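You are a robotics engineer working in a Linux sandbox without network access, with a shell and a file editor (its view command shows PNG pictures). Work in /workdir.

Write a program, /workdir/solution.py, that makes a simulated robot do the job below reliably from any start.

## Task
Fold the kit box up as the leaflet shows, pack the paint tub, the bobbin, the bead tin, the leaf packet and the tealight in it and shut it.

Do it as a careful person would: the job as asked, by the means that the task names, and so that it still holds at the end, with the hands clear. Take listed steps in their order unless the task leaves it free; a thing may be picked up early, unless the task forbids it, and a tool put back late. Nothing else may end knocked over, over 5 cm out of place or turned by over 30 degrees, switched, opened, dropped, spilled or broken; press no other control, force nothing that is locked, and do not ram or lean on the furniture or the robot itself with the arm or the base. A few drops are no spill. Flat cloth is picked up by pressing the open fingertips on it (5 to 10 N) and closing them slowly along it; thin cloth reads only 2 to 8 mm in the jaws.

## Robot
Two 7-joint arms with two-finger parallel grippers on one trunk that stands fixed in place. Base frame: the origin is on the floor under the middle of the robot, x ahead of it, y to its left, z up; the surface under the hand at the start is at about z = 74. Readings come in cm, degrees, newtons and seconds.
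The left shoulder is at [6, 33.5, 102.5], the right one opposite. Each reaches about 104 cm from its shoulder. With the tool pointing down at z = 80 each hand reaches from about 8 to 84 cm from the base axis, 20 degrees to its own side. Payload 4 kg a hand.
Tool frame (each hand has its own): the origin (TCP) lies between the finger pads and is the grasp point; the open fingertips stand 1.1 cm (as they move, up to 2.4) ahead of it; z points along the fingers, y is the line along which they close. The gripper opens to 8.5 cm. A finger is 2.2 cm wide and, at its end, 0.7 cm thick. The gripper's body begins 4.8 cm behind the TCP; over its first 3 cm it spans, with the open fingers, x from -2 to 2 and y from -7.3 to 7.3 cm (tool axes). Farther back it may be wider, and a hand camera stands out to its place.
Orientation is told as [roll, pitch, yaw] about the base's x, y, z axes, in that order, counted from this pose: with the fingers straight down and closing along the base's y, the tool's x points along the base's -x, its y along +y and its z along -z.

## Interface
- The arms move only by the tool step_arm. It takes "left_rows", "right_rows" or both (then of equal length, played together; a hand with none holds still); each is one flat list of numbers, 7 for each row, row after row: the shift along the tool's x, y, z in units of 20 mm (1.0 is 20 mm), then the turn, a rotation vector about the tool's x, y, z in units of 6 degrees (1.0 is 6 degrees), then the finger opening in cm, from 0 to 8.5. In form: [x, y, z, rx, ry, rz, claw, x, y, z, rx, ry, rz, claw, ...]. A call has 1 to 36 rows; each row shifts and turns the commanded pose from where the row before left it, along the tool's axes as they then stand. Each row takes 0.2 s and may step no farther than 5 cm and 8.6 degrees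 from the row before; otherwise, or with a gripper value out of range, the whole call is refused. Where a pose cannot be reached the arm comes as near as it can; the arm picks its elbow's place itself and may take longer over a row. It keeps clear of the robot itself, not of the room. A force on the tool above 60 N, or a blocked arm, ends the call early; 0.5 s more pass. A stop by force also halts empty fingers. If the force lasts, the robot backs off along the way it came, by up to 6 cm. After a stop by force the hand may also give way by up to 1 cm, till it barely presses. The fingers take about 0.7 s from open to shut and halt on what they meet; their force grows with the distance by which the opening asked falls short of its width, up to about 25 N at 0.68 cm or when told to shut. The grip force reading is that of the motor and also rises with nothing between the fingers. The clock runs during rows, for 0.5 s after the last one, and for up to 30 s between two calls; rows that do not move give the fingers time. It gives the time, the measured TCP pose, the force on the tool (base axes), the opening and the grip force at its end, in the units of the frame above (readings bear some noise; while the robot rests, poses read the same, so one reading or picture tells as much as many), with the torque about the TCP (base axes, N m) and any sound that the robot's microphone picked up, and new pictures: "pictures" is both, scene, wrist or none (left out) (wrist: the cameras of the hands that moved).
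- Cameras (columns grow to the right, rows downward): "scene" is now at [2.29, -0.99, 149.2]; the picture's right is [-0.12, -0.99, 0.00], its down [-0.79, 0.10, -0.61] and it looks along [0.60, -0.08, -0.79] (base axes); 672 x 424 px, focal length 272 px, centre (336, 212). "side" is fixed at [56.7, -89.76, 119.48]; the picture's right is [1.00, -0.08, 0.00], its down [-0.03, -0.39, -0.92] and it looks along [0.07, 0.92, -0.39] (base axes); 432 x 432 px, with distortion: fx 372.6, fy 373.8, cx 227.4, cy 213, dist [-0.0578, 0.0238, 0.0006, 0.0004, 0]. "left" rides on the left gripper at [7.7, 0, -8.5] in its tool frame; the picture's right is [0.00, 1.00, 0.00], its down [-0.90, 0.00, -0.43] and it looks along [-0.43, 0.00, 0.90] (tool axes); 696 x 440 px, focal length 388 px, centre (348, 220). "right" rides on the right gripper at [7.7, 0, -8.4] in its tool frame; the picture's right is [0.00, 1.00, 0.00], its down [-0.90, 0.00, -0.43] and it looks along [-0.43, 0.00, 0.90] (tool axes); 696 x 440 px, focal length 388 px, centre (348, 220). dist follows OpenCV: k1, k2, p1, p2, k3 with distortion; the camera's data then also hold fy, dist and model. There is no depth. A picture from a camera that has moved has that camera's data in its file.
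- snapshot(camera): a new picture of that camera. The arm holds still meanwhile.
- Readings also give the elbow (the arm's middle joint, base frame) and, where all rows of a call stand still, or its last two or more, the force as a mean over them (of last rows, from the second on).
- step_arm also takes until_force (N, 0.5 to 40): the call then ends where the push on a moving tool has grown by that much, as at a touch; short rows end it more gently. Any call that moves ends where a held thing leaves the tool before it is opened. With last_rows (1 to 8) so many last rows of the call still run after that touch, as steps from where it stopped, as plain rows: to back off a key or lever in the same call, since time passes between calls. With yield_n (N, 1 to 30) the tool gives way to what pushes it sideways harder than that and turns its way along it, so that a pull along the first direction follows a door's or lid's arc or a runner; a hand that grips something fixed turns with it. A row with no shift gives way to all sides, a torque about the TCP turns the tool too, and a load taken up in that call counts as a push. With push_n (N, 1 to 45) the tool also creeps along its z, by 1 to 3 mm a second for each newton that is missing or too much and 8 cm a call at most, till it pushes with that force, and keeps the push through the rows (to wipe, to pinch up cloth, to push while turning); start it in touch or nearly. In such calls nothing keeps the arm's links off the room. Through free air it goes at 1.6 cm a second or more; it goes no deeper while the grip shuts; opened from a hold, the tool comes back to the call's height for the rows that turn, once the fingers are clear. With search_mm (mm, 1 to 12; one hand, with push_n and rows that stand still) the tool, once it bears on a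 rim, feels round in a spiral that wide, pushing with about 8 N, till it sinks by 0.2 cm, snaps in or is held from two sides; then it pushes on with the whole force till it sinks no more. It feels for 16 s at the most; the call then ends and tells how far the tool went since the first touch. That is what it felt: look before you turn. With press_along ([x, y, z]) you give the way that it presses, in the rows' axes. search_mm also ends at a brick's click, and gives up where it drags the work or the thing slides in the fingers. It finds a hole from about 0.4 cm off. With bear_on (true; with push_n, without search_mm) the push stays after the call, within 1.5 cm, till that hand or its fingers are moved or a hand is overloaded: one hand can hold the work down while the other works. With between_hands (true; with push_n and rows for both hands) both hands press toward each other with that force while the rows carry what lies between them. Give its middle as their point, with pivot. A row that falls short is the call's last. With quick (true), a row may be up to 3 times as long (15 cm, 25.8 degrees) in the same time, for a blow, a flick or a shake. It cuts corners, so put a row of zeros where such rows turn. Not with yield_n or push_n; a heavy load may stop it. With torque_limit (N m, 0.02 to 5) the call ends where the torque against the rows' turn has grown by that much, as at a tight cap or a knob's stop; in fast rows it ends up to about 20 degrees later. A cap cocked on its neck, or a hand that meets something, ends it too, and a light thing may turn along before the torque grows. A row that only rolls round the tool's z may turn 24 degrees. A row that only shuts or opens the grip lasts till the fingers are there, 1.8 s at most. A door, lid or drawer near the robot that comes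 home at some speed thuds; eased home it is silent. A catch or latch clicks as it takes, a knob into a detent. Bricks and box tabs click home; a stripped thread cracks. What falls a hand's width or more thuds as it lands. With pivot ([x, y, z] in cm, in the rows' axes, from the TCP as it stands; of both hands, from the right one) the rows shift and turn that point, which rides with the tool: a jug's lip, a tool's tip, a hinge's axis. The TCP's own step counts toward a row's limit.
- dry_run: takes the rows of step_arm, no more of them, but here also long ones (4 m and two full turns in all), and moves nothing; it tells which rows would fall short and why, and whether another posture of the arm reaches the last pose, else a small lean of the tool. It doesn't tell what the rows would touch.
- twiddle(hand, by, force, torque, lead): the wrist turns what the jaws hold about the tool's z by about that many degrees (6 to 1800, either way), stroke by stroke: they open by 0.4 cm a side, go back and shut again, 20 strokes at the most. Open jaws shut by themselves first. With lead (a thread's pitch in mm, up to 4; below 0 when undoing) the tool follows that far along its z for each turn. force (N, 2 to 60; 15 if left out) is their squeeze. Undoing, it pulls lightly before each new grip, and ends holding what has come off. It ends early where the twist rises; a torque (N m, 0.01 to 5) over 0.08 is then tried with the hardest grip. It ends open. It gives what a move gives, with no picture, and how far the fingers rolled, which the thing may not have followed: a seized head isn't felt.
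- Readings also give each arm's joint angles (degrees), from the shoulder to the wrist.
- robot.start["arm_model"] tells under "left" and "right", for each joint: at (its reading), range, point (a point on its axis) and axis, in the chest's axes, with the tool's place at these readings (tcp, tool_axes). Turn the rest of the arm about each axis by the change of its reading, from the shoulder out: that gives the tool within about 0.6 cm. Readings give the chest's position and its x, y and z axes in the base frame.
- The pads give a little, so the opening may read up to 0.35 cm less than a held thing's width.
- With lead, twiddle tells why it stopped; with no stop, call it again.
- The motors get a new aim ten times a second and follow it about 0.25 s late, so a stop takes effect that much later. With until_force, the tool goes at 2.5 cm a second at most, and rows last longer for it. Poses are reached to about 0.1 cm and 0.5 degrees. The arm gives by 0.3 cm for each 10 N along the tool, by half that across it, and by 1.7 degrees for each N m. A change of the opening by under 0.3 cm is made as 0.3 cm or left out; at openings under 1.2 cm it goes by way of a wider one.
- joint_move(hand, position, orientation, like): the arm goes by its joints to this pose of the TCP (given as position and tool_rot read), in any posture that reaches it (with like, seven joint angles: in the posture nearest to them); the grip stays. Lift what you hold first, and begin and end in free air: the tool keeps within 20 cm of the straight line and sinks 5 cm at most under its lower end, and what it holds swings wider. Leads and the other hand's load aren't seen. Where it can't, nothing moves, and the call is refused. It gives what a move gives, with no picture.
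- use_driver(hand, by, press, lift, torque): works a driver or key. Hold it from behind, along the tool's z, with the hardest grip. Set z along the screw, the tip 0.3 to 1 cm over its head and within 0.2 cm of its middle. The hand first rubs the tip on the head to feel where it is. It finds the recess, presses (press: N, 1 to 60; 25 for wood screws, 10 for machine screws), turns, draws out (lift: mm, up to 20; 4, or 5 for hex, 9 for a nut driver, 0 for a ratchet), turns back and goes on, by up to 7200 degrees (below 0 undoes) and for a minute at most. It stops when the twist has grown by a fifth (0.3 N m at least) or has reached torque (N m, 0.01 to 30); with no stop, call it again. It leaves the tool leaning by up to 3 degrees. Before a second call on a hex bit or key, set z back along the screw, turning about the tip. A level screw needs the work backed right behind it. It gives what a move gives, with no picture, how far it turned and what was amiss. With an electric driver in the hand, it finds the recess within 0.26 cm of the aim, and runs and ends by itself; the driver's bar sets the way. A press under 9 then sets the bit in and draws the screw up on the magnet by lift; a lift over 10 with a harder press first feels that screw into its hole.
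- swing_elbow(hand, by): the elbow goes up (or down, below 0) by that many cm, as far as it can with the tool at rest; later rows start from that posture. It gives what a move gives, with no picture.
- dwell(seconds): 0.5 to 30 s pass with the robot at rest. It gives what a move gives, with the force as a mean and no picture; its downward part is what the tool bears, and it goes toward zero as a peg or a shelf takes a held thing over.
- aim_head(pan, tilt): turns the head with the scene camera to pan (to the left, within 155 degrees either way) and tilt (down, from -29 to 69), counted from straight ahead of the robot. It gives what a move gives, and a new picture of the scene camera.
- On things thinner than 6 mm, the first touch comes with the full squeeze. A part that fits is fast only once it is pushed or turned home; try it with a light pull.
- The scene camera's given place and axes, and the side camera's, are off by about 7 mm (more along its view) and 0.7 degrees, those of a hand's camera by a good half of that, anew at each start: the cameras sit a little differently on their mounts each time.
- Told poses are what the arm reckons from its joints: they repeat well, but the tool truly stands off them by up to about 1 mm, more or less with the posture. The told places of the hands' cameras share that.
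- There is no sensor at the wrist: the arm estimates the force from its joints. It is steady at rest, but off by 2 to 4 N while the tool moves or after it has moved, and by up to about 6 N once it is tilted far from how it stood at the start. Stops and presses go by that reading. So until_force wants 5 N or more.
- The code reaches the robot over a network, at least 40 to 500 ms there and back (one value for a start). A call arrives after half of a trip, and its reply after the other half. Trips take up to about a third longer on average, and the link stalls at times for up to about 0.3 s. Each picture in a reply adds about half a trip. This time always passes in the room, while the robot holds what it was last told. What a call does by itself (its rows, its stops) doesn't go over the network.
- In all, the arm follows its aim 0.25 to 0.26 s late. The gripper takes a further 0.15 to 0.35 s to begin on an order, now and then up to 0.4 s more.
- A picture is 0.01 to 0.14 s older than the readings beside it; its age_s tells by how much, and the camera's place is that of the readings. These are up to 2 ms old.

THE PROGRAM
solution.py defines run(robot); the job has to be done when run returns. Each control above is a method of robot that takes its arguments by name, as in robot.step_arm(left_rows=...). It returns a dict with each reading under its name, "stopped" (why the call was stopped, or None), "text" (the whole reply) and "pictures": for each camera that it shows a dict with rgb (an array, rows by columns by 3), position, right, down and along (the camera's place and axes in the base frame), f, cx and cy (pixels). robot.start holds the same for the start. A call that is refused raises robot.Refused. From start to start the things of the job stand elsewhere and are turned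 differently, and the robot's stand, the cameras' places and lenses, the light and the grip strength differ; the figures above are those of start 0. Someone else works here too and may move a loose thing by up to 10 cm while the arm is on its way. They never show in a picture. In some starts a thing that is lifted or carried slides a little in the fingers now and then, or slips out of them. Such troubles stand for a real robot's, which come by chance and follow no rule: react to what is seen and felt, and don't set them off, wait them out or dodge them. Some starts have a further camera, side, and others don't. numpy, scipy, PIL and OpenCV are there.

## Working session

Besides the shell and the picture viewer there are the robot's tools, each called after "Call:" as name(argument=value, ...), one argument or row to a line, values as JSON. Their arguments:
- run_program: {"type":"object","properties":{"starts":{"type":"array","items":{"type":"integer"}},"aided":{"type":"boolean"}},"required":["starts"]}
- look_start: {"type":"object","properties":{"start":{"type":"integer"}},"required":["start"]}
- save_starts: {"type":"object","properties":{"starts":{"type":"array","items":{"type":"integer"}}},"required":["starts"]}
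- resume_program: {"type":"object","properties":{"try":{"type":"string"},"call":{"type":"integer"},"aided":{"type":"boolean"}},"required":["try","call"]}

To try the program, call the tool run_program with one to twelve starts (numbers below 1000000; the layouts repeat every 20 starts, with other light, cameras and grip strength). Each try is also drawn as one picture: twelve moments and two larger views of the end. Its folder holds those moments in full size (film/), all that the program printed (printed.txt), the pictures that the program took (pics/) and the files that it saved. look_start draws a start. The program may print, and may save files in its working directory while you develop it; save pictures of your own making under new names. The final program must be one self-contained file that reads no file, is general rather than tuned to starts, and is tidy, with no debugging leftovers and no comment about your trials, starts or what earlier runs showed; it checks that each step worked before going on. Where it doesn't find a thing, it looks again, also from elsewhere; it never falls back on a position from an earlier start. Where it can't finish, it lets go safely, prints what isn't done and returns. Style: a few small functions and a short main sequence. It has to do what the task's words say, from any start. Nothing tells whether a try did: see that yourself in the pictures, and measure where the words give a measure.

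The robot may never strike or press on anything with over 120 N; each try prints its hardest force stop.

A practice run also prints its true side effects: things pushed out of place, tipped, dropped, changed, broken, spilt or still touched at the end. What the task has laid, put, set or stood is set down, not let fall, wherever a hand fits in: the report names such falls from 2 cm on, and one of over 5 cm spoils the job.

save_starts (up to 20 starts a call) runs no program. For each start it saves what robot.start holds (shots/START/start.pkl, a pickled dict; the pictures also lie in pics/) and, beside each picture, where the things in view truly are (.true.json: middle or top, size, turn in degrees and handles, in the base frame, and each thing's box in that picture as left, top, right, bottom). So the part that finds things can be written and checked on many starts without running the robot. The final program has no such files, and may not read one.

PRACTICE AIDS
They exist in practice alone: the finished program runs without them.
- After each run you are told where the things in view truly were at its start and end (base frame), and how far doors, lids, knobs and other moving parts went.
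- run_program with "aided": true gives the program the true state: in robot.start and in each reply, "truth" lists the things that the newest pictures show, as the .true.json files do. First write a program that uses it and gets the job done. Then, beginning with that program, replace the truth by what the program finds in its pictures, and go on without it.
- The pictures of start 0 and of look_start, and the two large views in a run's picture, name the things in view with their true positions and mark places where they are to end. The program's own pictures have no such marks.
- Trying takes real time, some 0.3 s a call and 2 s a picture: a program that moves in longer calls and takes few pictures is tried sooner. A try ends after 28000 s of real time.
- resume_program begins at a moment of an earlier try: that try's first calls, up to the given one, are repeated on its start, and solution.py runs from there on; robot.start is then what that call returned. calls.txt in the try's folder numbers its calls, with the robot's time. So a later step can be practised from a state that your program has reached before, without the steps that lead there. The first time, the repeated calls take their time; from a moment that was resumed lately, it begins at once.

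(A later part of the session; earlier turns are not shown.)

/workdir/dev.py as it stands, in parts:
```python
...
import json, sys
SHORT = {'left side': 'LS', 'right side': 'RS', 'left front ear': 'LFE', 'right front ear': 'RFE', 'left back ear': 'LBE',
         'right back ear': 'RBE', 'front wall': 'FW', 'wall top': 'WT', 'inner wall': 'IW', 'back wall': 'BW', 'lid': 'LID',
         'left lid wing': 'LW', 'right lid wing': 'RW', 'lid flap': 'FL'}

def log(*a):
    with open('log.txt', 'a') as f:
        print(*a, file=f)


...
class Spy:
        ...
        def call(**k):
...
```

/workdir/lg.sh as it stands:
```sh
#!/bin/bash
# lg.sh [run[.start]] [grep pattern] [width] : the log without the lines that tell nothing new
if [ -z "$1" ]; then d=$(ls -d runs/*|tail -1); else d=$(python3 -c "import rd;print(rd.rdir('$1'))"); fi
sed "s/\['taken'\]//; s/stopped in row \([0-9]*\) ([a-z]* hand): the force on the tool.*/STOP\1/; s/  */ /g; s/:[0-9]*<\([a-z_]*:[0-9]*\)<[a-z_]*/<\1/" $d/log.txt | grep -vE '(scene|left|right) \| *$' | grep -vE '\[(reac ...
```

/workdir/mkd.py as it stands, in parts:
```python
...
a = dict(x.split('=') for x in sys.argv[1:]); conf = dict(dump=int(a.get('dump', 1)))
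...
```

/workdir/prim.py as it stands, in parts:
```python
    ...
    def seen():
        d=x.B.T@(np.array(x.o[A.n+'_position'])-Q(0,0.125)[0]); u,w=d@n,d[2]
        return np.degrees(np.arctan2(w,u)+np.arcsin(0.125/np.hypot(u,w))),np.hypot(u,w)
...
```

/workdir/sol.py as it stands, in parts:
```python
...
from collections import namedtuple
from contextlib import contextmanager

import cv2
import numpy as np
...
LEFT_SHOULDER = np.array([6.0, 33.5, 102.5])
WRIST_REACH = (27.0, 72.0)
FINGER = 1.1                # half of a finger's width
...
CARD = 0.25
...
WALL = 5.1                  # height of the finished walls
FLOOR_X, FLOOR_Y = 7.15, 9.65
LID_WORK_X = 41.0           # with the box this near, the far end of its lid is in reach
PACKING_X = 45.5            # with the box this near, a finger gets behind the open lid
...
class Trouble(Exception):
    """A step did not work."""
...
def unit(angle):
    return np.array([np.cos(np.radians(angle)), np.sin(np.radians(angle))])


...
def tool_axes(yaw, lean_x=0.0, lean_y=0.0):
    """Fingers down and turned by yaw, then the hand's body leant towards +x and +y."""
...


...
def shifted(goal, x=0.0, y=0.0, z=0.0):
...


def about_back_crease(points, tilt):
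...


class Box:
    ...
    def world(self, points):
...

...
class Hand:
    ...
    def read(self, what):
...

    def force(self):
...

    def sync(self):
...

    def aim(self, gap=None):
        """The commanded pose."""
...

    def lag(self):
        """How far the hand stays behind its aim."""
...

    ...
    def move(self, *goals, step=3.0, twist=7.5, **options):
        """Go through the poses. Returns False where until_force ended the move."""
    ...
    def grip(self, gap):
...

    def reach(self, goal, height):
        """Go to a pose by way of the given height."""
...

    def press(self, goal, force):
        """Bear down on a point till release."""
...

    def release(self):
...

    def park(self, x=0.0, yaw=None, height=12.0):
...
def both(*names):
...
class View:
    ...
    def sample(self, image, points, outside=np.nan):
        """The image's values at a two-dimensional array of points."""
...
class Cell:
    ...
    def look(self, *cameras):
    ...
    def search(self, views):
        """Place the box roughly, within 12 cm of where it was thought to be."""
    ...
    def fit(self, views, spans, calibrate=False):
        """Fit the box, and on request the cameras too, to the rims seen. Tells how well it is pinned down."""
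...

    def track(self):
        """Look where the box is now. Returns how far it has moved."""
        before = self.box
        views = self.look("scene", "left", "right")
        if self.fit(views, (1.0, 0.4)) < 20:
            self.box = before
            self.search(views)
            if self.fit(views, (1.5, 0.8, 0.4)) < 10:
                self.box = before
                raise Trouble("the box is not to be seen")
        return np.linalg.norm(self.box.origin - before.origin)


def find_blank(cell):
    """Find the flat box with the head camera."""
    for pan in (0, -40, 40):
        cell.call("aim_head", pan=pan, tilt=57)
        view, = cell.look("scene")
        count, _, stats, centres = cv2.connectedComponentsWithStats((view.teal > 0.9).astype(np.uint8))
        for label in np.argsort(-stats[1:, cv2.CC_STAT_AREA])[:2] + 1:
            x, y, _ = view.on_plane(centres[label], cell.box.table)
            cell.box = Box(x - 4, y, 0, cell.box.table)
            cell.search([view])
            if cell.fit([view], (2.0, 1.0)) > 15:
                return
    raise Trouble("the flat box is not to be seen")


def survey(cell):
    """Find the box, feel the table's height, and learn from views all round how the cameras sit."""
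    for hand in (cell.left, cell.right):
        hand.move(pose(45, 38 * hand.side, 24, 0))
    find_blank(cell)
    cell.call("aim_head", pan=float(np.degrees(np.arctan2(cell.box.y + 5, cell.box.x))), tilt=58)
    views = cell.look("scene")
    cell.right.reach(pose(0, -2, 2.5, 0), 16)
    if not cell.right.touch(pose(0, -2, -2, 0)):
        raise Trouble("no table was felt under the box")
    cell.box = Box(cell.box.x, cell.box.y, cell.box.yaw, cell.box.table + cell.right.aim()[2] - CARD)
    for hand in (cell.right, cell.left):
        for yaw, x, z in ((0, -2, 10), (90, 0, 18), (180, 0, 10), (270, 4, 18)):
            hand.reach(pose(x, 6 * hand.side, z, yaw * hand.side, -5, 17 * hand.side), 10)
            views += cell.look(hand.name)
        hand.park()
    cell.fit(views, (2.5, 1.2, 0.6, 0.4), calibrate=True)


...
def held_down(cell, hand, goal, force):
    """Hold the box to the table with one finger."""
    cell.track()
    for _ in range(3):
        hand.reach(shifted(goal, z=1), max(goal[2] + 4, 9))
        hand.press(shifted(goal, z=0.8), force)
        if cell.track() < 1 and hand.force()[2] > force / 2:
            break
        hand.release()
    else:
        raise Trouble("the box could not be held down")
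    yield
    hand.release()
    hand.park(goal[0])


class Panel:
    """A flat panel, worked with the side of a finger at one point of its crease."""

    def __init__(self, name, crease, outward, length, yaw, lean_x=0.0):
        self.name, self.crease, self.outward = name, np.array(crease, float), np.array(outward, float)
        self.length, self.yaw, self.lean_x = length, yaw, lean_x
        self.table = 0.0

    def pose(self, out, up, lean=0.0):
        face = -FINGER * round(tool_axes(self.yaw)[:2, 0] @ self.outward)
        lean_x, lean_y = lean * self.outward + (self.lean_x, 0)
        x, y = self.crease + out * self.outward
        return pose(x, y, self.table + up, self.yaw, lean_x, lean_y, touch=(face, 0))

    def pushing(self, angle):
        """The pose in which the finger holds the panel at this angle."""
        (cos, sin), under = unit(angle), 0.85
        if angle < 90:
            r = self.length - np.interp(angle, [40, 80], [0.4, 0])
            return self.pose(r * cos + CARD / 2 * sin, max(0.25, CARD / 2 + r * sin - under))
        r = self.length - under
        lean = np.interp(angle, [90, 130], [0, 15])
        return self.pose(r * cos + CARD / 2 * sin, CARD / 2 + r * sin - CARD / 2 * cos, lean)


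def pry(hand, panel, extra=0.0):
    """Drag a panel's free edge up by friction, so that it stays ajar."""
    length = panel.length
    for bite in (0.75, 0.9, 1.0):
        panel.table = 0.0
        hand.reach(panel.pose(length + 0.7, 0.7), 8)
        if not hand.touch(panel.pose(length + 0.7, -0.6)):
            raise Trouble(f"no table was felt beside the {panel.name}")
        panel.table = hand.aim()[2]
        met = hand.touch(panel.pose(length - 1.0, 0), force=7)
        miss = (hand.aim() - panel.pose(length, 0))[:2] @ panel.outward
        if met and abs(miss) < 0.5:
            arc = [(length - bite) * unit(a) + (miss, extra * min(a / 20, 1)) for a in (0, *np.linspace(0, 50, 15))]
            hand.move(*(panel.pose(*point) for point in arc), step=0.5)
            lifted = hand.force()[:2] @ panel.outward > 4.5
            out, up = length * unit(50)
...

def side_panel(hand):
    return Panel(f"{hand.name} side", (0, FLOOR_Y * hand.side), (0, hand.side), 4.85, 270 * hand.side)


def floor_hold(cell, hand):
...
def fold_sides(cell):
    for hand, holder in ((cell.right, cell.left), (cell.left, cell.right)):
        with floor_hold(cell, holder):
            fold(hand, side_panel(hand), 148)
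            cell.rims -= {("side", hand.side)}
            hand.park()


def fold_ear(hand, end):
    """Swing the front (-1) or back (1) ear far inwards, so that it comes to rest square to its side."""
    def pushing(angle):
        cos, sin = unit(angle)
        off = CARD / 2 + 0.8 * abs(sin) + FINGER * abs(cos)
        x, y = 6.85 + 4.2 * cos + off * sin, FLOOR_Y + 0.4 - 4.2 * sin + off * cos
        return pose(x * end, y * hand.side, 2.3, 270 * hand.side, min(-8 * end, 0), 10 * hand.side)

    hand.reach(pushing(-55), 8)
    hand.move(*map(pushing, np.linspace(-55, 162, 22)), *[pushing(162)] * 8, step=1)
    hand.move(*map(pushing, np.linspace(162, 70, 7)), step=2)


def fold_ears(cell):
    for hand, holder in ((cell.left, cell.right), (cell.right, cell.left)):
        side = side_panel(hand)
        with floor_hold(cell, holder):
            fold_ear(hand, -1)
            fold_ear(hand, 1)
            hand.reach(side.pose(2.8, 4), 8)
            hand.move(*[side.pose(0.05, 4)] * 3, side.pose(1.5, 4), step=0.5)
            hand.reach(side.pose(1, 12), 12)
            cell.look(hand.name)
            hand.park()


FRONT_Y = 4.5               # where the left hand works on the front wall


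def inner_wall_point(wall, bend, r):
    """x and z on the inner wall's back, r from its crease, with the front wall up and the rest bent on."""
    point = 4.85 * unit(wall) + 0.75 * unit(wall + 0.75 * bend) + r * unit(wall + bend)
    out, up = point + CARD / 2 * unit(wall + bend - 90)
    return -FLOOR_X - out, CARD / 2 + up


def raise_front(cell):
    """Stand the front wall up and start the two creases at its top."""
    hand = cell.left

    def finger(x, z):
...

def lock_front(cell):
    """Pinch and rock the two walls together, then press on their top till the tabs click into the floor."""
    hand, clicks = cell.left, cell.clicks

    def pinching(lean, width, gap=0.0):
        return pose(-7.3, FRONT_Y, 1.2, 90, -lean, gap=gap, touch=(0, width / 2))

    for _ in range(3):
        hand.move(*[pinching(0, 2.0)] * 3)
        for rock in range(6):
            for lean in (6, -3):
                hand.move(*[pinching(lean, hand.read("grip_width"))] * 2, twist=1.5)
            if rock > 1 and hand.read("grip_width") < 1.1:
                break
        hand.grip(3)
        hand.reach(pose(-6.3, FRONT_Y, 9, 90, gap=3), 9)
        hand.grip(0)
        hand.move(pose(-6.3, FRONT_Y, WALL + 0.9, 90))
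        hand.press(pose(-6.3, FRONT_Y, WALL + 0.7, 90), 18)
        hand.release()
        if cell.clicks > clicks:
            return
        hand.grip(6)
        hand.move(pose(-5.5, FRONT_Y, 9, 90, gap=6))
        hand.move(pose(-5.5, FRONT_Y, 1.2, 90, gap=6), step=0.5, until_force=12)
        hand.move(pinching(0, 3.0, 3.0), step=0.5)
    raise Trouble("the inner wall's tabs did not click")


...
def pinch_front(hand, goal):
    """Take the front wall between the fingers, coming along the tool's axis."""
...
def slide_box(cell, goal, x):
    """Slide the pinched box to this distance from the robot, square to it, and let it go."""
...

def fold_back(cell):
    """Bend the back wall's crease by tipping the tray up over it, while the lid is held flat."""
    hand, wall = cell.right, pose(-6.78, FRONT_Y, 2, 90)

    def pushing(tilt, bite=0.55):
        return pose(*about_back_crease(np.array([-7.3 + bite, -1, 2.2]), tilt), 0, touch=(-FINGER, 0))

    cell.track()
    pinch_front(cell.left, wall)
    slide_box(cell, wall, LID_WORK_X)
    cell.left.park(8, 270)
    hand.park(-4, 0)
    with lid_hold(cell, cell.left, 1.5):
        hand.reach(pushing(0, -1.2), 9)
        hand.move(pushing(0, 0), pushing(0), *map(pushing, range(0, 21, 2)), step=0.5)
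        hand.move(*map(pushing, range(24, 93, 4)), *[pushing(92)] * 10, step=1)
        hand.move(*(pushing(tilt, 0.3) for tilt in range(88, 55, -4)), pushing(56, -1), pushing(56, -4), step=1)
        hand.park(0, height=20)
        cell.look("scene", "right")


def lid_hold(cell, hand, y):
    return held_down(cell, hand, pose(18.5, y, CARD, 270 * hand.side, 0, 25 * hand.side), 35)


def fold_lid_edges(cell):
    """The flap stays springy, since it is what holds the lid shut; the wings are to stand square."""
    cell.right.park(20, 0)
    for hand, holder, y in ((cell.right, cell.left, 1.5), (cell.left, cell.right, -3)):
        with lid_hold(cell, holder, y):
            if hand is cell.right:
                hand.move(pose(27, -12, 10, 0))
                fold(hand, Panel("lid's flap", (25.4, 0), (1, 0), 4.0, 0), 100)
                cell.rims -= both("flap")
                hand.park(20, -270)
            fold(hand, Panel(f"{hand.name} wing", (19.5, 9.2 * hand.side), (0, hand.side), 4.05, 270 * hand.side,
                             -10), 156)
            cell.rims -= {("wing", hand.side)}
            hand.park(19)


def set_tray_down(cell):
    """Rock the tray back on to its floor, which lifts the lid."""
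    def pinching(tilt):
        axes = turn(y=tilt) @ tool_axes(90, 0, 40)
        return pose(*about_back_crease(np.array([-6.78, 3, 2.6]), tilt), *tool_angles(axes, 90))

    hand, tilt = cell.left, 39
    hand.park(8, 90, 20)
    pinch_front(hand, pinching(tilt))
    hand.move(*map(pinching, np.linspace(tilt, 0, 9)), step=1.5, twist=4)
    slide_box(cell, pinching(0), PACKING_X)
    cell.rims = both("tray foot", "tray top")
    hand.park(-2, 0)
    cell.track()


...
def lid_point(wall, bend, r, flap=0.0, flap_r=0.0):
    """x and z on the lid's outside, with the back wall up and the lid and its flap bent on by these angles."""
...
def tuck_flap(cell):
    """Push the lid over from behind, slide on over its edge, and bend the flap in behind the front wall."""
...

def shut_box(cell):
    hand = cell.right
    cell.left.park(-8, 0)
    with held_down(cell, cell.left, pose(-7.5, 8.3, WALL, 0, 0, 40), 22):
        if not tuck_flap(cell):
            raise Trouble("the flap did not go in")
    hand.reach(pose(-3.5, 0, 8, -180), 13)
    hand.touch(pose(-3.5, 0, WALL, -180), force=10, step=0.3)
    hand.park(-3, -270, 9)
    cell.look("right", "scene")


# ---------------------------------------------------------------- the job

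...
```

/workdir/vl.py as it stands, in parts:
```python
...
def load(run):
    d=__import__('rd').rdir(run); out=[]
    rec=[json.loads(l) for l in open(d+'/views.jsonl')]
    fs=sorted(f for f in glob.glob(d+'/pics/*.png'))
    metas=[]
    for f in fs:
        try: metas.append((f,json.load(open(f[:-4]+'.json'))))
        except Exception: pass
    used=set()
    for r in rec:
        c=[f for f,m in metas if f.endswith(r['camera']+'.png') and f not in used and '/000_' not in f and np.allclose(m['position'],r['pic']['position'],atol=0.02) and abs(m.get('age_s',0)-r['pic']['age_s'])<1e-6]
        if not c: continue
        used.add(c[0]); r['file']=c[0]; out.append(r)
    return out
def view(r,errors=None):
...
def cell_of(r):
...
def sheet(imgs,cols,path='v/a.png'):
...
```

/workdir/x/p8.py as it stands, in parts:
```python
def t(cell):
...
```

```bash
cd /workdir
cat > x/v1.py <<'EOF'
import sys; sys.path.insert(0,'.')
from vl import *
R=[r for r in load(sys.argv[1]) if not any(c.startswith(('track','survey','find_','carry')) for c in r['chain'])]
for r in R: print(r['call'],r['camera'],r['chain'],r['file'][-14:])
sheet([cv2.resize(view(r).rgb,(522,330)) for r in R],3)
EOF
python3 x/v1.py 61.0
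```

```text
47 right ['fold:453', 'fold_sides:467'] /059_right.png
71 left ['fold:453', 'fold_sides:467'] s/089_left.png
92 left ['fold_ears:494'] s/114_left.png
113 right ['fold_ears:494'] /137_right.png
189 scene ['fold_back:636'] /220_scene.png
190 right ['fold_back:636'] /221_right.png
215 right ['fold:453', 'fold_lid_edges:650'] /247_right.png
239 right ['fold:453', 'fold_lid_edges:653'] /273_right.png
263 left ['fold:453', 'fold_lid_edges:653'] s/298_left.png
391 right ['shut_box:833'] /428_right.png
392 scene ['shut_box:833'] /429_scene.png
```

View /workdir/v/a.png

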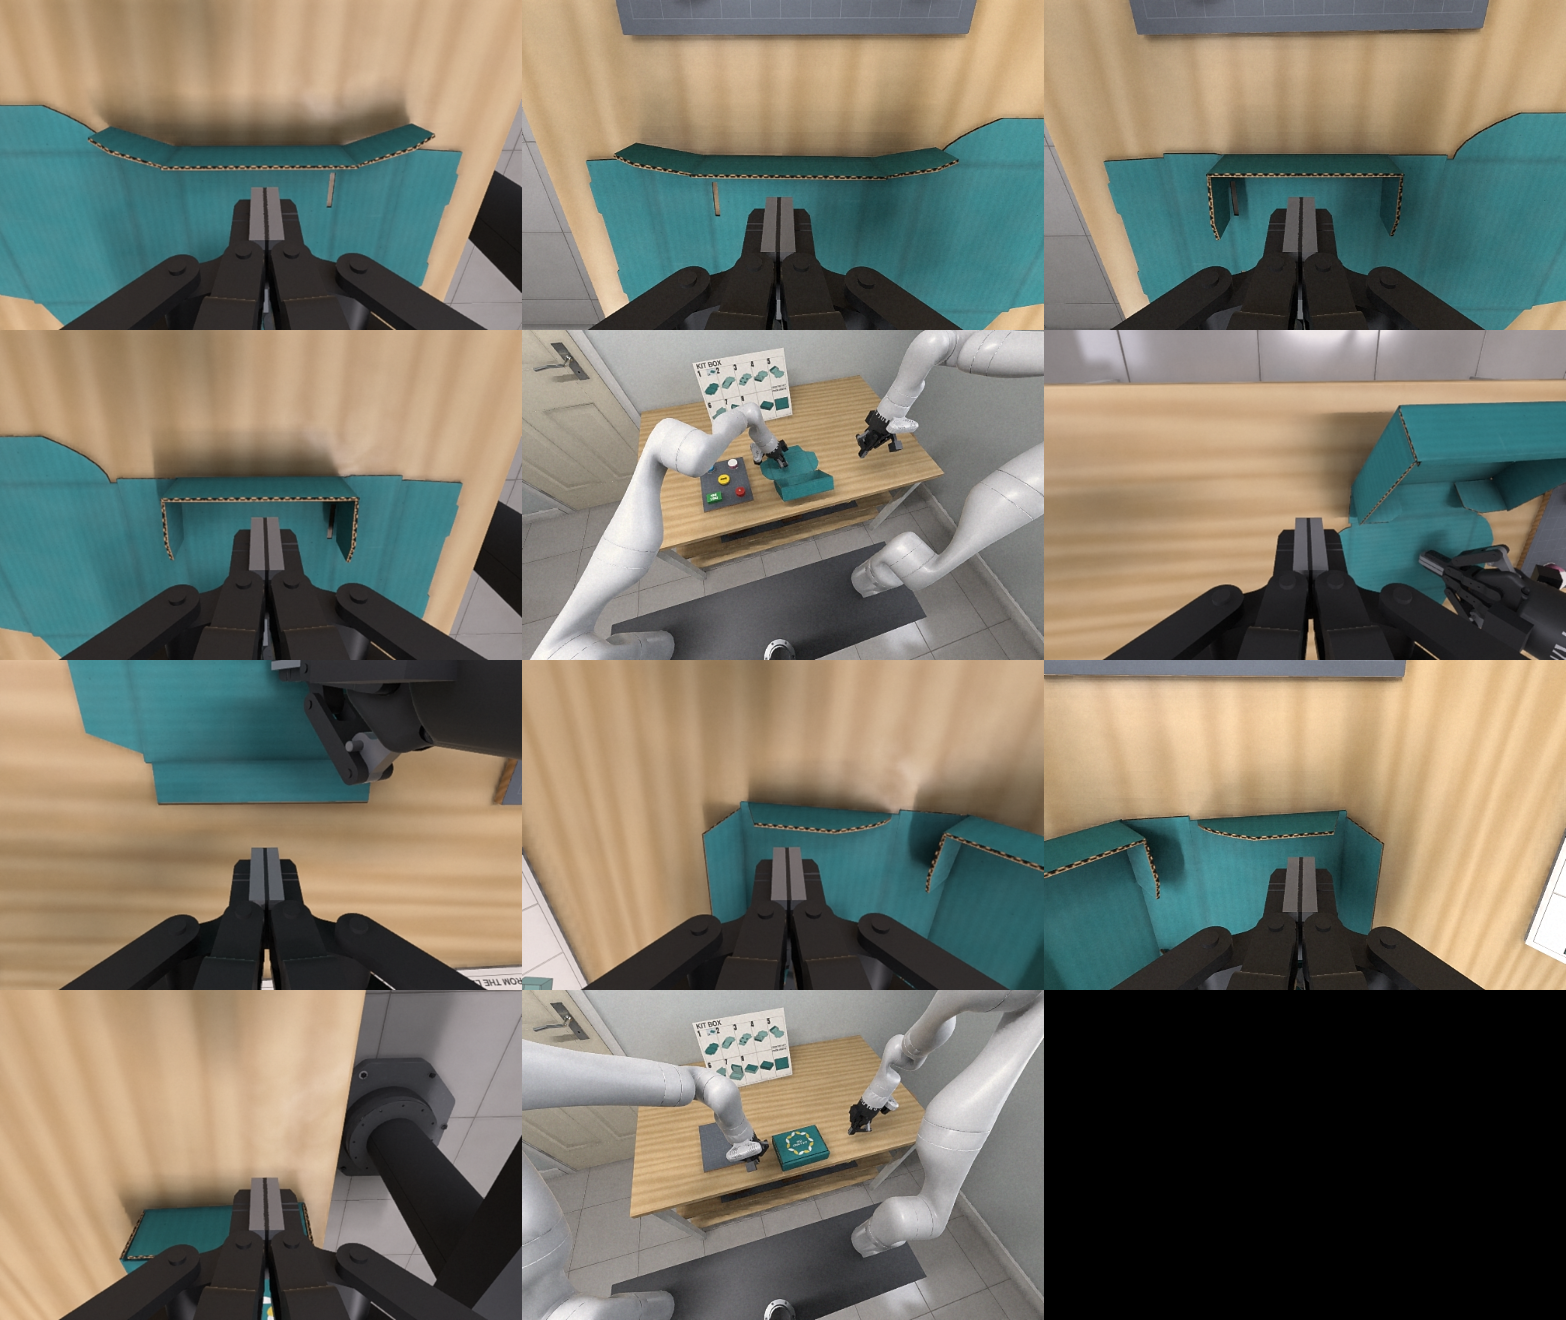

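```bash
cd /workdir; cat > x/v2.py <<'EOF'
import sys; sys.path.insert(0,'.')
from vl import *
def edge_angle(view, box, edge, low, high):
    angles = np.arange(low, high)
    face, cut = (view.sample(view.teal, box.world(np.array([edge(a, inset) for a in angles]))) for inset in (0.8, 0))
    s=np.nan_to_num(face - cut).mean(1)
    return int(angles[s.argmax()]), round(float(s.max()),2)
def pedge(crease,outward,length):
    outward=np.array(outward,float)
    def edge(a,inset):
        out,up=(length-inset)*unit(a)
        return [(*(crease+out*outward+s*outward[::-1]),CARD/2+up) for s in np.linspace(-2.3,2.3,40)]
    return edge
def eedge(side,end,sa):
    def edge(a,inset):
        P=[]
        for r in np.linspace(1.5,3.8,30):
            x,w=r*unit(a); out,up=(4.65-inset)*unit(sa)+w*unit(sa+90)
            P.append(((6.85+x)*end,(FLOOR_Y+out)*side,CARD/2+up))
        return P
    return edge
for run in ('61.0','61.2','61.3','61.6','61.10','61.12','57','58'):
  try: R=load(run)
  except Exception as e: continue
  for r in R:
    ch=' '.join(r['chain']); T={t['name'][8:]:t.get('now') for t in r['truth']}
    if r['camera']=='scene' or 'track' in ch: continue
    v=view(r); box=cell_of(r).box; s=1 if r['camera']=='left' else -1; n=r['camera']
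    if 'fold_sides' in ch or 'fold_ears' in ch:
        sa=edge_angle(v,box,pedge((0,FLOOR_Y*s),(0,s),4.85),0,130)
        print(run,r['call'],n,'side',sa,T.get(n+' side'),'ears',[(edge_angle(v,box,eedge(s,e,sa[0]),-40,140),T.get(n+w)) for e,w in ((-1,' front ear'),(1,' back ear'))])
    if 'fold_lid_edges:653' in ch or ('lid_edges' in ch and abs(r['pic']['position'][1]-box.y)>10):
        print(run,r['call'],n,'wing',edge_angle(v,box,pedge((19.5,9.2*s),(0,s),4.05),0,130),T.get(n+' lid wing'))
    if 'fold_back' in ch:
        e=lambda a,inset: about_back_crease(np.array([(x,-9.53,4.97-inset) for x in np.linspace(-5,5,40)]),a)
        print(run,r['call'],n,'tray',edge_angle(v,box,e,0,90),[t['tilt'] for t in r['truth'] if t['name']=='kit box'])
R=[r for r in load('61.10') if r['call']>172]
sheet([view(r).rgb for r in R[:3]],2)
EOF
python3 x/v2.py
```

```text
61.0 47 right side (84, 0.99) 85.0 ears [((-20, 0.99), -18.6), ((-18, 0.99), -18.6)]
61.0 71 left side (85, 0.99) 82.7 ears [((-15, 0.97), -10.1), ((-6, 0.96), -10.0)]
61.0 92 left side (83, 0.97) 83.3 ears [((93, 0.92), 88.4), ((89, 0.99), 89.4)]
61.0 113 right side (84, 0.99) 85.7 ears [((93, 0.9), 87.6), ((87, 0.98), 87.6)]
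61.0 190 right tray (39, 0.74) [40]
61.0 239 right wing (89, 0.99) 89.7
61.0 263 left wing (90, 0.98) 88.6
61.2 56 right side (84, 0.99) 85.4 ears [((-16, 0.99), -16.1), ((-16, 0.99), -16.1)]
61.3 56 right side (84, 0.98) 83.4 ears [((-15, 0.99), -13.5), ((-13, 0.99), -13.5)]
61.3 98 left side (84, 1.0) 82.7 ears [((-14, 1.0), -11.2), ((-8, 0.99), -11.1)]
61.3 119 left side (83, 1.0) 83.3 ears [((91, 0.95), 87.3), ((88, 1.0), 88.3)]
61.3 140 right side (122, 0.53) 83.7 ears [((101, 0.28), 57.1), ((114, 0.23), None)]
61.6 65 right side (82, 0.95) 84.0 ears [((-16, 0.98), -16.1), ((-14, 0.97), -16.1)]
61.10 47 right side (85, 0.98) 84.7 ears [((-18, 0.97), -16.9), ((-16, 0.96), -16.9)]
61.10 80 left side (85, 0.99) 83.6 ears [((-15, 0.98), -11.7), ((-11, 1.0), -11.7)]
61.10 101 left side (86, 1.0) 84.3 ears [((91, 0.96), 88.6), ((89, 0.99), 89.8)]
61.10 122 right side (86, 0.98) 85.4 ears [((95, 0.91), 90.3), ((87, 0.98), 88.2)]
61.12 47 right side (86, 0.98) 84.2 ears [((-13, 0.97), -12.6), ((-13, 0.97), -12.6)]
61.12 71 left side (86, 0.98) 84.4 ears [((-16, 0.98), -13.3), ((-12, 0.98), -13.3)]
61.12 92 left side (85, 0.98) 85.1 ears [((96, 0.7), 88.1), ((87, 0.95), 89.6)]
61.12 113 right side (129, 0.3) 84.5 ears [((106, 0.27), 58.6), ((131, 0.0), None)]
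57 190 right tray (39, 0.67) [40]
57 230 right wing (88, 0.98) 90.1
57 254 left wing (90, 0.99) 88.3
```

View /workdir/v/a.png

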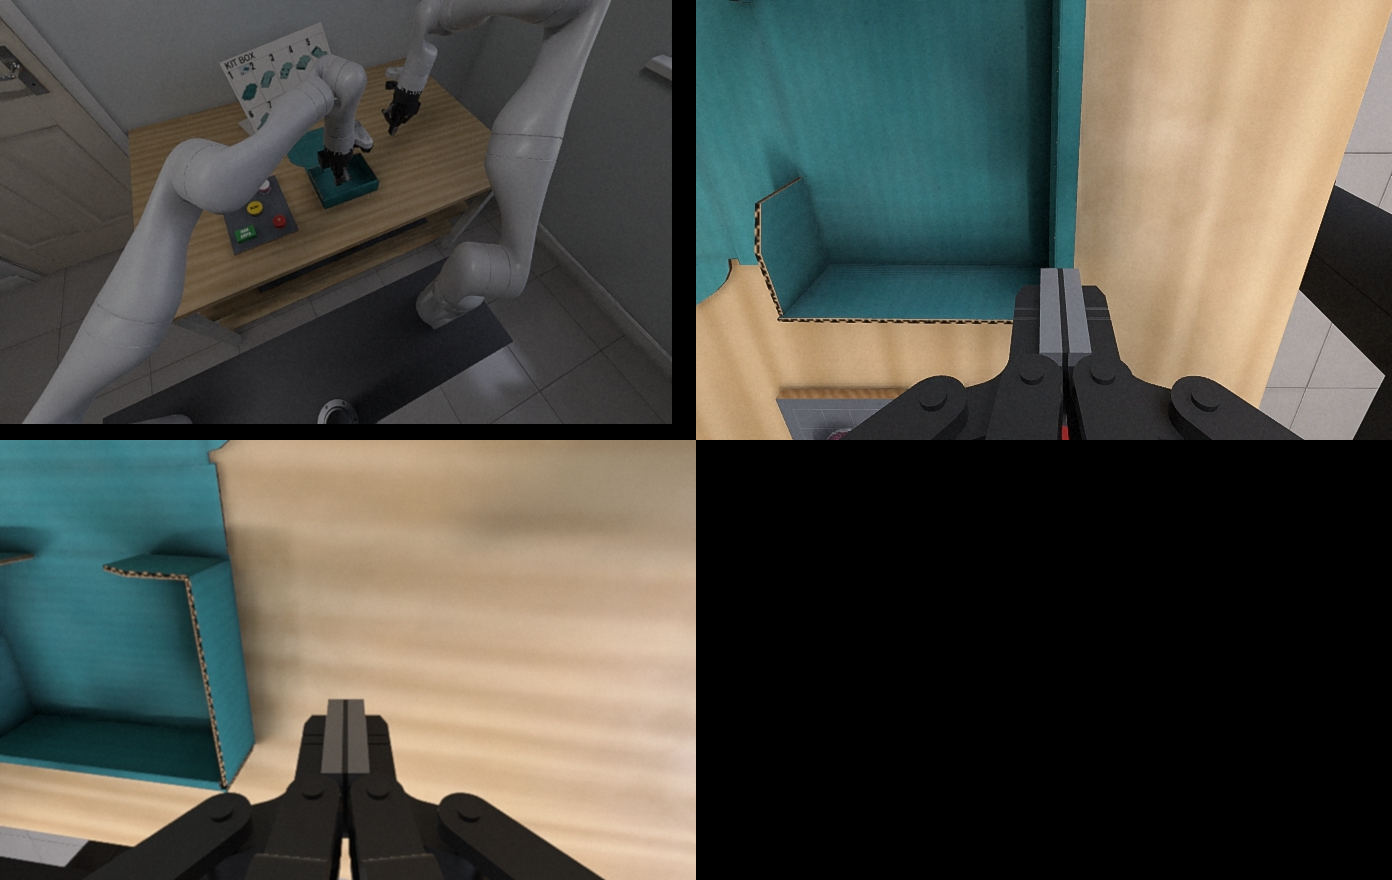

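```bash
cd /workdir; python3 - <<'EOF'
s=open('sol.py').read()
def rep(a,b,n=1):
    global s
    assert s.count(a)>=1,a
    s=s.replace(a,b,n)
def between(a,b,new):
    global s
    i=s.index(a); j=s.index(b,i); s=s[:i]+new+s[j:]

rep('''WRIST_REACH =''','''POSTURE = [-55.0, 40.0, -90.0, 90.0, 40.0, 88.0, 145.0]     # elbow out, and the wrist free to turn a long way
WRIST_REACH =''')
between('''    def track(self):''','''def find_blank''','''    def track(self):
        """Look where the box is now, and tell whether it was seen."""
        before = self.box
        views = self.look("scene", "left", "right")
        if self.fit(views, (1.0, 0.4)) < 20:
            self.box = before
            self.search(views)
            if self.fit(views, (1.5, 0.8, 0.4)) < 10:
                self.box = before
        return self.box is not before

    def locate(self):
        """Track the box; where it is not seen, look again with both hands elsewhere."""
        for x in (None, 16, 0, -10):
            for hand in (self.left, self.right) if x is not None else ():
                hand.park(x, 270 * hand.side, 18)
            if self.track():
                return
        raise Trouble("the box is not to be seen")

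    def edge_angle(self, hand, edge, low, high):
        """The angle at which a hand's camera shows a panel's brown cut edge; low, where it shows none.

        edge(angle, inset) gives a line of points on the panel, that far in from its edge.
        """
        angles = np.arange(low, high)
        lines = [np.array([edge(angle, inset) for angle in angles]) for inset in (0.8, 0)]
        for _ in range(2):
            view, = self.look(hand.name)
            face, cut = (view.sample(view.teal, self.box.world(points)) for points in lines)
            contrast = np.nan_to_num(face - cut).mean(1)
            if contrast.max() > 0.55:
                return angles[contrast.argmax()]
            self.track()
        return low


''')
rep('''        hand.move(pose(45, 38 * hand.side, 24, 0))
''','''        cell.call("joint_move", hand=hand.name, position=[45, 38 * hand.side, 100], orientation=[0, 0, 0],
                  like=POSTURE)
        hand.sync()
        hand.grip(0)
''')
between('''    cell.track()
    for _ in range(3):
        hand.reach(shifted(goal, z=1)''','''    else:
        raise Trouble("the box could not be held''','''    for _ in range(3):
        cell.locate()
        before = cell.box.origin
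        hand.reach(shifted(goal, z=1), max(goal[2] + 4, 9))
        hand.press(shifted(goal, z=0.8), force)
        cell.track()
        if np.linalg.norm(cell.box.origin - before) < 1 and hand.force()[2] > force / 2:
            break
        hand.release()
''')
between('''class Panel:''','''def side_panel''','''class Panel:
    """A flat panel, worked with the side of the fingers at one point of its crease."""

    def __init__(self, name, crease, outward, length, yaw, lean_x=0.0):
        self.name, self.crease, self.outward = name, np.array(crease, float), np.array(outward, float)
        self.length, self.yaw, self.lean_x = length, yaw, lean_x
        self.table = 0.0

    def pose(self, out, up, lean=0.0, gap=0.0):
        face = -FINGER * round(tool_axes(self.yaw)[:2, 0] @ self.outward)
        lower_finger = -gap / 2 * np.sign(round(tool_axes(self.yaw, self.lean_x)[2, 1], 3))
        lean_x, lean_y = lean * self.outward + (self.lean_x, 0)
        x, y = self.crease + out * self.outward
        return pose(x, y, self.table + up, self.yaw, lean_x, lean_y, gap, (face, lower_finger))

    def pushing(self, angle):
        """The pose in which the fingers hold the panel at this angle."""
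        (cos, sin), under = unit(angle), 0.85
        if angle < 90:
            r = self.length - np.interp(angle, [40, 80], [0.4, 0])
            return self.pose(r * cos + CARD / 2 * sin, max(0.25, CARD / 2 + r * sin - under))
        r = self.length - under
        lean = np.interp(angle, [90, 130], [0, 15])
        return self.pose(r * cos + CARD / 2 * sin, CARD / 2 + r * sin - CARD / 2 * cos, lean)

    def edge(self, angle, inset):
        out, up = (self.length - inset) * unit(angle)
        return [(*(self.crease + out * self.outward + along * self.outward[::-1]), CARD / 2 + up)
                for along in np.linspace(-2.3, 2.3, 30)]

    def angle(self, hand):
        """Look from above how far the panel stands up."""
        x, y = self.crease + self.outward * (1, 1) + (1.5, -1) * abs(self.outward[0])
        hand.reach(pose(x, y, 12, 270 * hand.side, self.lean_x, gap=6), 12)
        return hand.cell.edge_angle(hand, self.edge, 0, 130)


def pry(hand, panel, extra=0.0):
    """Drag a panel's free edge up by friction, so that it stays ajar. Parted fingers grip it better."""
    length, at = panel.length, partial(panel.pose, gap=2.0)
    for bite in (0.9, 1.2, 1.5):
        panel.table = 0.0
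        hand.reach(at(length + 0.7, 0.7), 8)
        if not hand.touch(at(length + 0.7, -0.6)):
            raise Trouble(f"no table was felt beside the {panel.name}")
        panel.table = (hand.aim() - at(length, 0))[2]
        met = hand.touch(at(length - 1.0, 0), force=7)
        miss = (hand.aim() - at(length, 0))[:2] @ panel.outward
        if met and abs(miss) < 0.6:
            arc = [(length - bite) * unit(a) + (miss, extra * min(a / 20, 1)) for a in (0, *np.linspace(0, 50, 15))]
            hand.move(*(at(*point) for point in arc), step=0.5)
            lifted = hand.force()[:2] @ panel.outward > 4.5
            out, up = length * unit(50)
            hand.move(at(out + 1, up + extra + 0.5), at(length + 0.6, up - 0.5), step=1.5)
            if lifted:
                return
        hand.reach(at(length + 0.7, 10), 10)
        hand.cell.track()
    raise Trouble(f"the {panel.name} would not come off the table")


def fold(hand, panel, bend, least):
    """Pry a panel up and bend it well past the least angle at which it is to rest, since it springs back."""
    angle = 0
    for bend in (bend, bend + 2, bend + 4):
        if angle < 12:
            pry(hand, panel)
        else:
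            hand.reach(panel.pose(panel.length + 0.6, 3), 8)
        hand.move(panel.pose(panel.length + 0.6, 0.25), step=1.5)
        hand.move(*(panel.pushing(a) for a in (15, *np.linspace(15, bend, int(bend / 5)))), step=0.5)
        for _ in range(3):
            hand.move(*[shifted(panel.pushing(bend), *np.clip(hand.lag(), -1, 1))] * 3, step=0.3)
        back = [panel.pushing(a) for a in np.linspace(bend, 90, 7)]
        hand.move(*back, panel.pose(2.5, panel.length), panel.pose(2.5, panel.length + 3), step=1)
        angle = panel.angle(hand)
        if angle >= least:
            return
    raise Trouble(f"the {panel.name} would not stay up")


''')
rep('fold(hand, side_panel(hand), 148)','fold(hand, side_panel(hand), 151, 78)')
between('''def fold_ear(hand, end):''','''FRONT_Y =''','''def fold_ear(hand, end):
    """Swing the front (-1) or back (1) ear far inwards, so that it comes to rest square to its side.

    The hand turns along and pushes low down, or the side would tip in and the ear catch in the floor's crease.
    """
    def pushing(angle, z):
        cos, sin = unit(angle)
        x, y = EAR_X + 4.2 * cos + CARD / 2 * sin, FLOOR_Y + 0.4 - 4.2 * sin + CARD / 2 * cos
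        yaw = 180 + end * (90 - max(angle, -20))
        return pose(x * end, y * hand.side, z, yaw * hand.side, min(-8 * end, 0), 10 * hand.side,
                    touch=(-FINGER * end, 0))

    hand.reach(pushing(-50, 1.7), 8)
    swing = [pushing(angle, np.interp(angle, [20, 100], [1.7, 2.6])) for angle in np.linspace(-50, 166, 32)]
    if hand.move(*swing, step=1, until_force=10):
        hand.move(*swing[-1:] * 6, *(pushing(angle, 3) for angle in np.linspace(166, 70, 7)), step=2)


def ear_edge(side, end, side_angle, angle, inset):
    points = []
    for x, inward in np.outer(np.linspace(1.5, 3.8, 30), unit(angle)):
        out, up = (4.65 - inset) * unit(side_angle) + inward * unit(side_angle + 90)
        points.append(((EAR_X + x) * end, (FLOOR_Y + out) * side, CARD / 2 + up))
    return points


def fold_ear_pair(hand):
    """Fold both ears of one side in, and push that side upright again."""
    side, ends = side_panel(hand), (-1, 1)
    for _ in range(3):
        for end in ends:
            fold_ear(hand, end)
        hand.reach(side.pose(2.8, 4), 8)
        hand.move(*[side.pose(0.05, 4)] * 3, side.pose(1.5, 4), step=0.5)
        side_angle = side.angle(hand)
        ends = [end for end in (-1, 1)
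                if hand.cell.edge_angle(hand, partial(ear_edge, hand.side, end, side_angle), -40, 140) < 81]
        if not ends:
            return
    raise Trouble(f"the {hand.name} ears would not stay in")


def fold_ears(cell):
    for hand, holder in ((cell.left, cell.right), (cell.right, cell.left)):
        with floor_hold(cell, holder):
            fold_ear_pair(hand)
            hand.park()


''')
rep('''LID_WORK_X =''','''EAR_X = 6.85
LID_WORK_X =''')
rep('''from contextlib import contextmanager
''','''from contextlib import contextmanager
from functools import partial
''')
rep('''        lock_front(cell)

''','''        lock_front(cell)
        cell.left.park(8, 270)
    cell.rims |= both("tray foot", "tray top")

''')
between('''def fold_back(cell):''','''def lid_hold''','''def tray_tilt(cell):
    """Look how far the tray is tipped up over its back crease."""
    def edge(tilt, inset):
        return about_back_crease(np.linspace((-5, -9.53, 4.97 - inset), (5, -9.53, 4.97 - inset), 40), tilt)

    cell.right.reach(pose(3, -11, 20, -270, 0, -10, gap=6), 20)
    return cell.edge_angle(cell.right, edge, 0, 90)


def tip_tray(hand):
    def pushing(tilt, bite=0.55):
        return pose(*about_back_crease(np.array([-7.3 + bite, -1, 2.2]), tilt), 0, touch=(-FINGER, 0))

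    hand.reach(pushing(0, -1.2), 9)
    hand.move(pushing(0, 0), pushing(0), *map(pushing, range(0, 21, 2)), step=0.5)
    if hand.move(*map(pushing, range(24, 93, 4)), step=1, until_force=25):
        hand.move(*[pushing(92)] * 8, *(pushing(tilt, 0.3) for tilt in range(88, 55, -4)), pushing(56, -1), step=1)
    hand.move(shifted(hand.aim(), x=-2, z=2.5), step=1)


def fold_back(cell):
    """Bend the back wall's crease by tipping the tray up over it, while the lid is held flat."""
    wall = pose(-6.78, FRONT_Y, 2, 90)
    cell.locate()
    pinch_front(cell.left, wall)
    slide_box(cell, wall, LID_WORK_X)
    cell.left.park(8, 270)
    cell.right.park(-4, 0)
    with lid_hold(cell, cell.left, 1.5):
        cell.rims -= both("tray foot", "tray top")
        tip_tray(cell.right)
        if tray_tilt(cell) < 30:
            raise Trouble("the back wall's crease did not give")


''')
rep('''fold(hand, Panel("lid's flap", (25.4, 0), (1, 0), 4.0, 0), 100)''','''fold(hand, Panel("lid's flap", (25.4, 0), (1, 0), 4.0, 0), 100, 45)''')
rep('''                             -10), 156)''','''                             -10), 156, 82)''')
rep('''    hand, tilt = cell.left, 39
    hand.park(8, 90, 20)
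''','''    hand, tilt = cell.left, tray_tilt(cell)
    cell.right.park(8, -270, 20)
    hand.park(8, 90, 20)
''')
rep('''    hand.park(-2, 0)
    cell.track()
''','''    hand.park(-2, 0)
    cell.locate()
''')
between('''def shut_box(cell):''','''# ---------------------------------------------------------------- the job''','''def lid_angle(cell):
    """Look from the left how far the lid is bent down; it is shut at 90 degrees."""
    def edge(bend, inset):
        return [np.insert(lid_point(90, bend, r), 1, inset - 9.2) for r in np.linspace(10, 12.5, 30)]

    cell.left.reach(pose(0, -3, 13, 270, 0, 30, gap=6), 22)
    return cell.edge_angle(cell.left, edge, 60, 100)


def shut_box(cell):
    hand = cell.right
    for _ in range(3):
        cell.left.park(-8, 0, 22)
        with held_down(cell, cell.left, pose(-7.5, 8.3, WALL, 0, 0, 40), 22):
            tucked = tuck_flap(cell)
        if tucked:
            hand.reach(pose(-3.5, 0, 8, -180), 13)
            hand.touch(pose(-3.5, 0, WALL, -180), force=10, step=0.3)
        hand.park(8, -180, 22)
        if tucked and lid_angle(cell) > 85:
            cell.left.park(0, height=20)
            return
    raise Trouble("the lid would not stay shut")


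''')
open('sol.py','w').write(s)
d=open('dev.py').read()
d+='''

def _noting(name):
    inner = getattr(Cell, name)
    def wrap(self, *a, **k):
        out = inner(self, *a, **k)
        log('SEEN', name, getattr(a[1], 'func', a[1]).__qualname__, out)
        return out
    setattr(Cell, name, wrap)


_noting('edge_angle')
'''
open('dev.py','w').write(d)
EOF
./mkd.py
```

```text
(no output)
```

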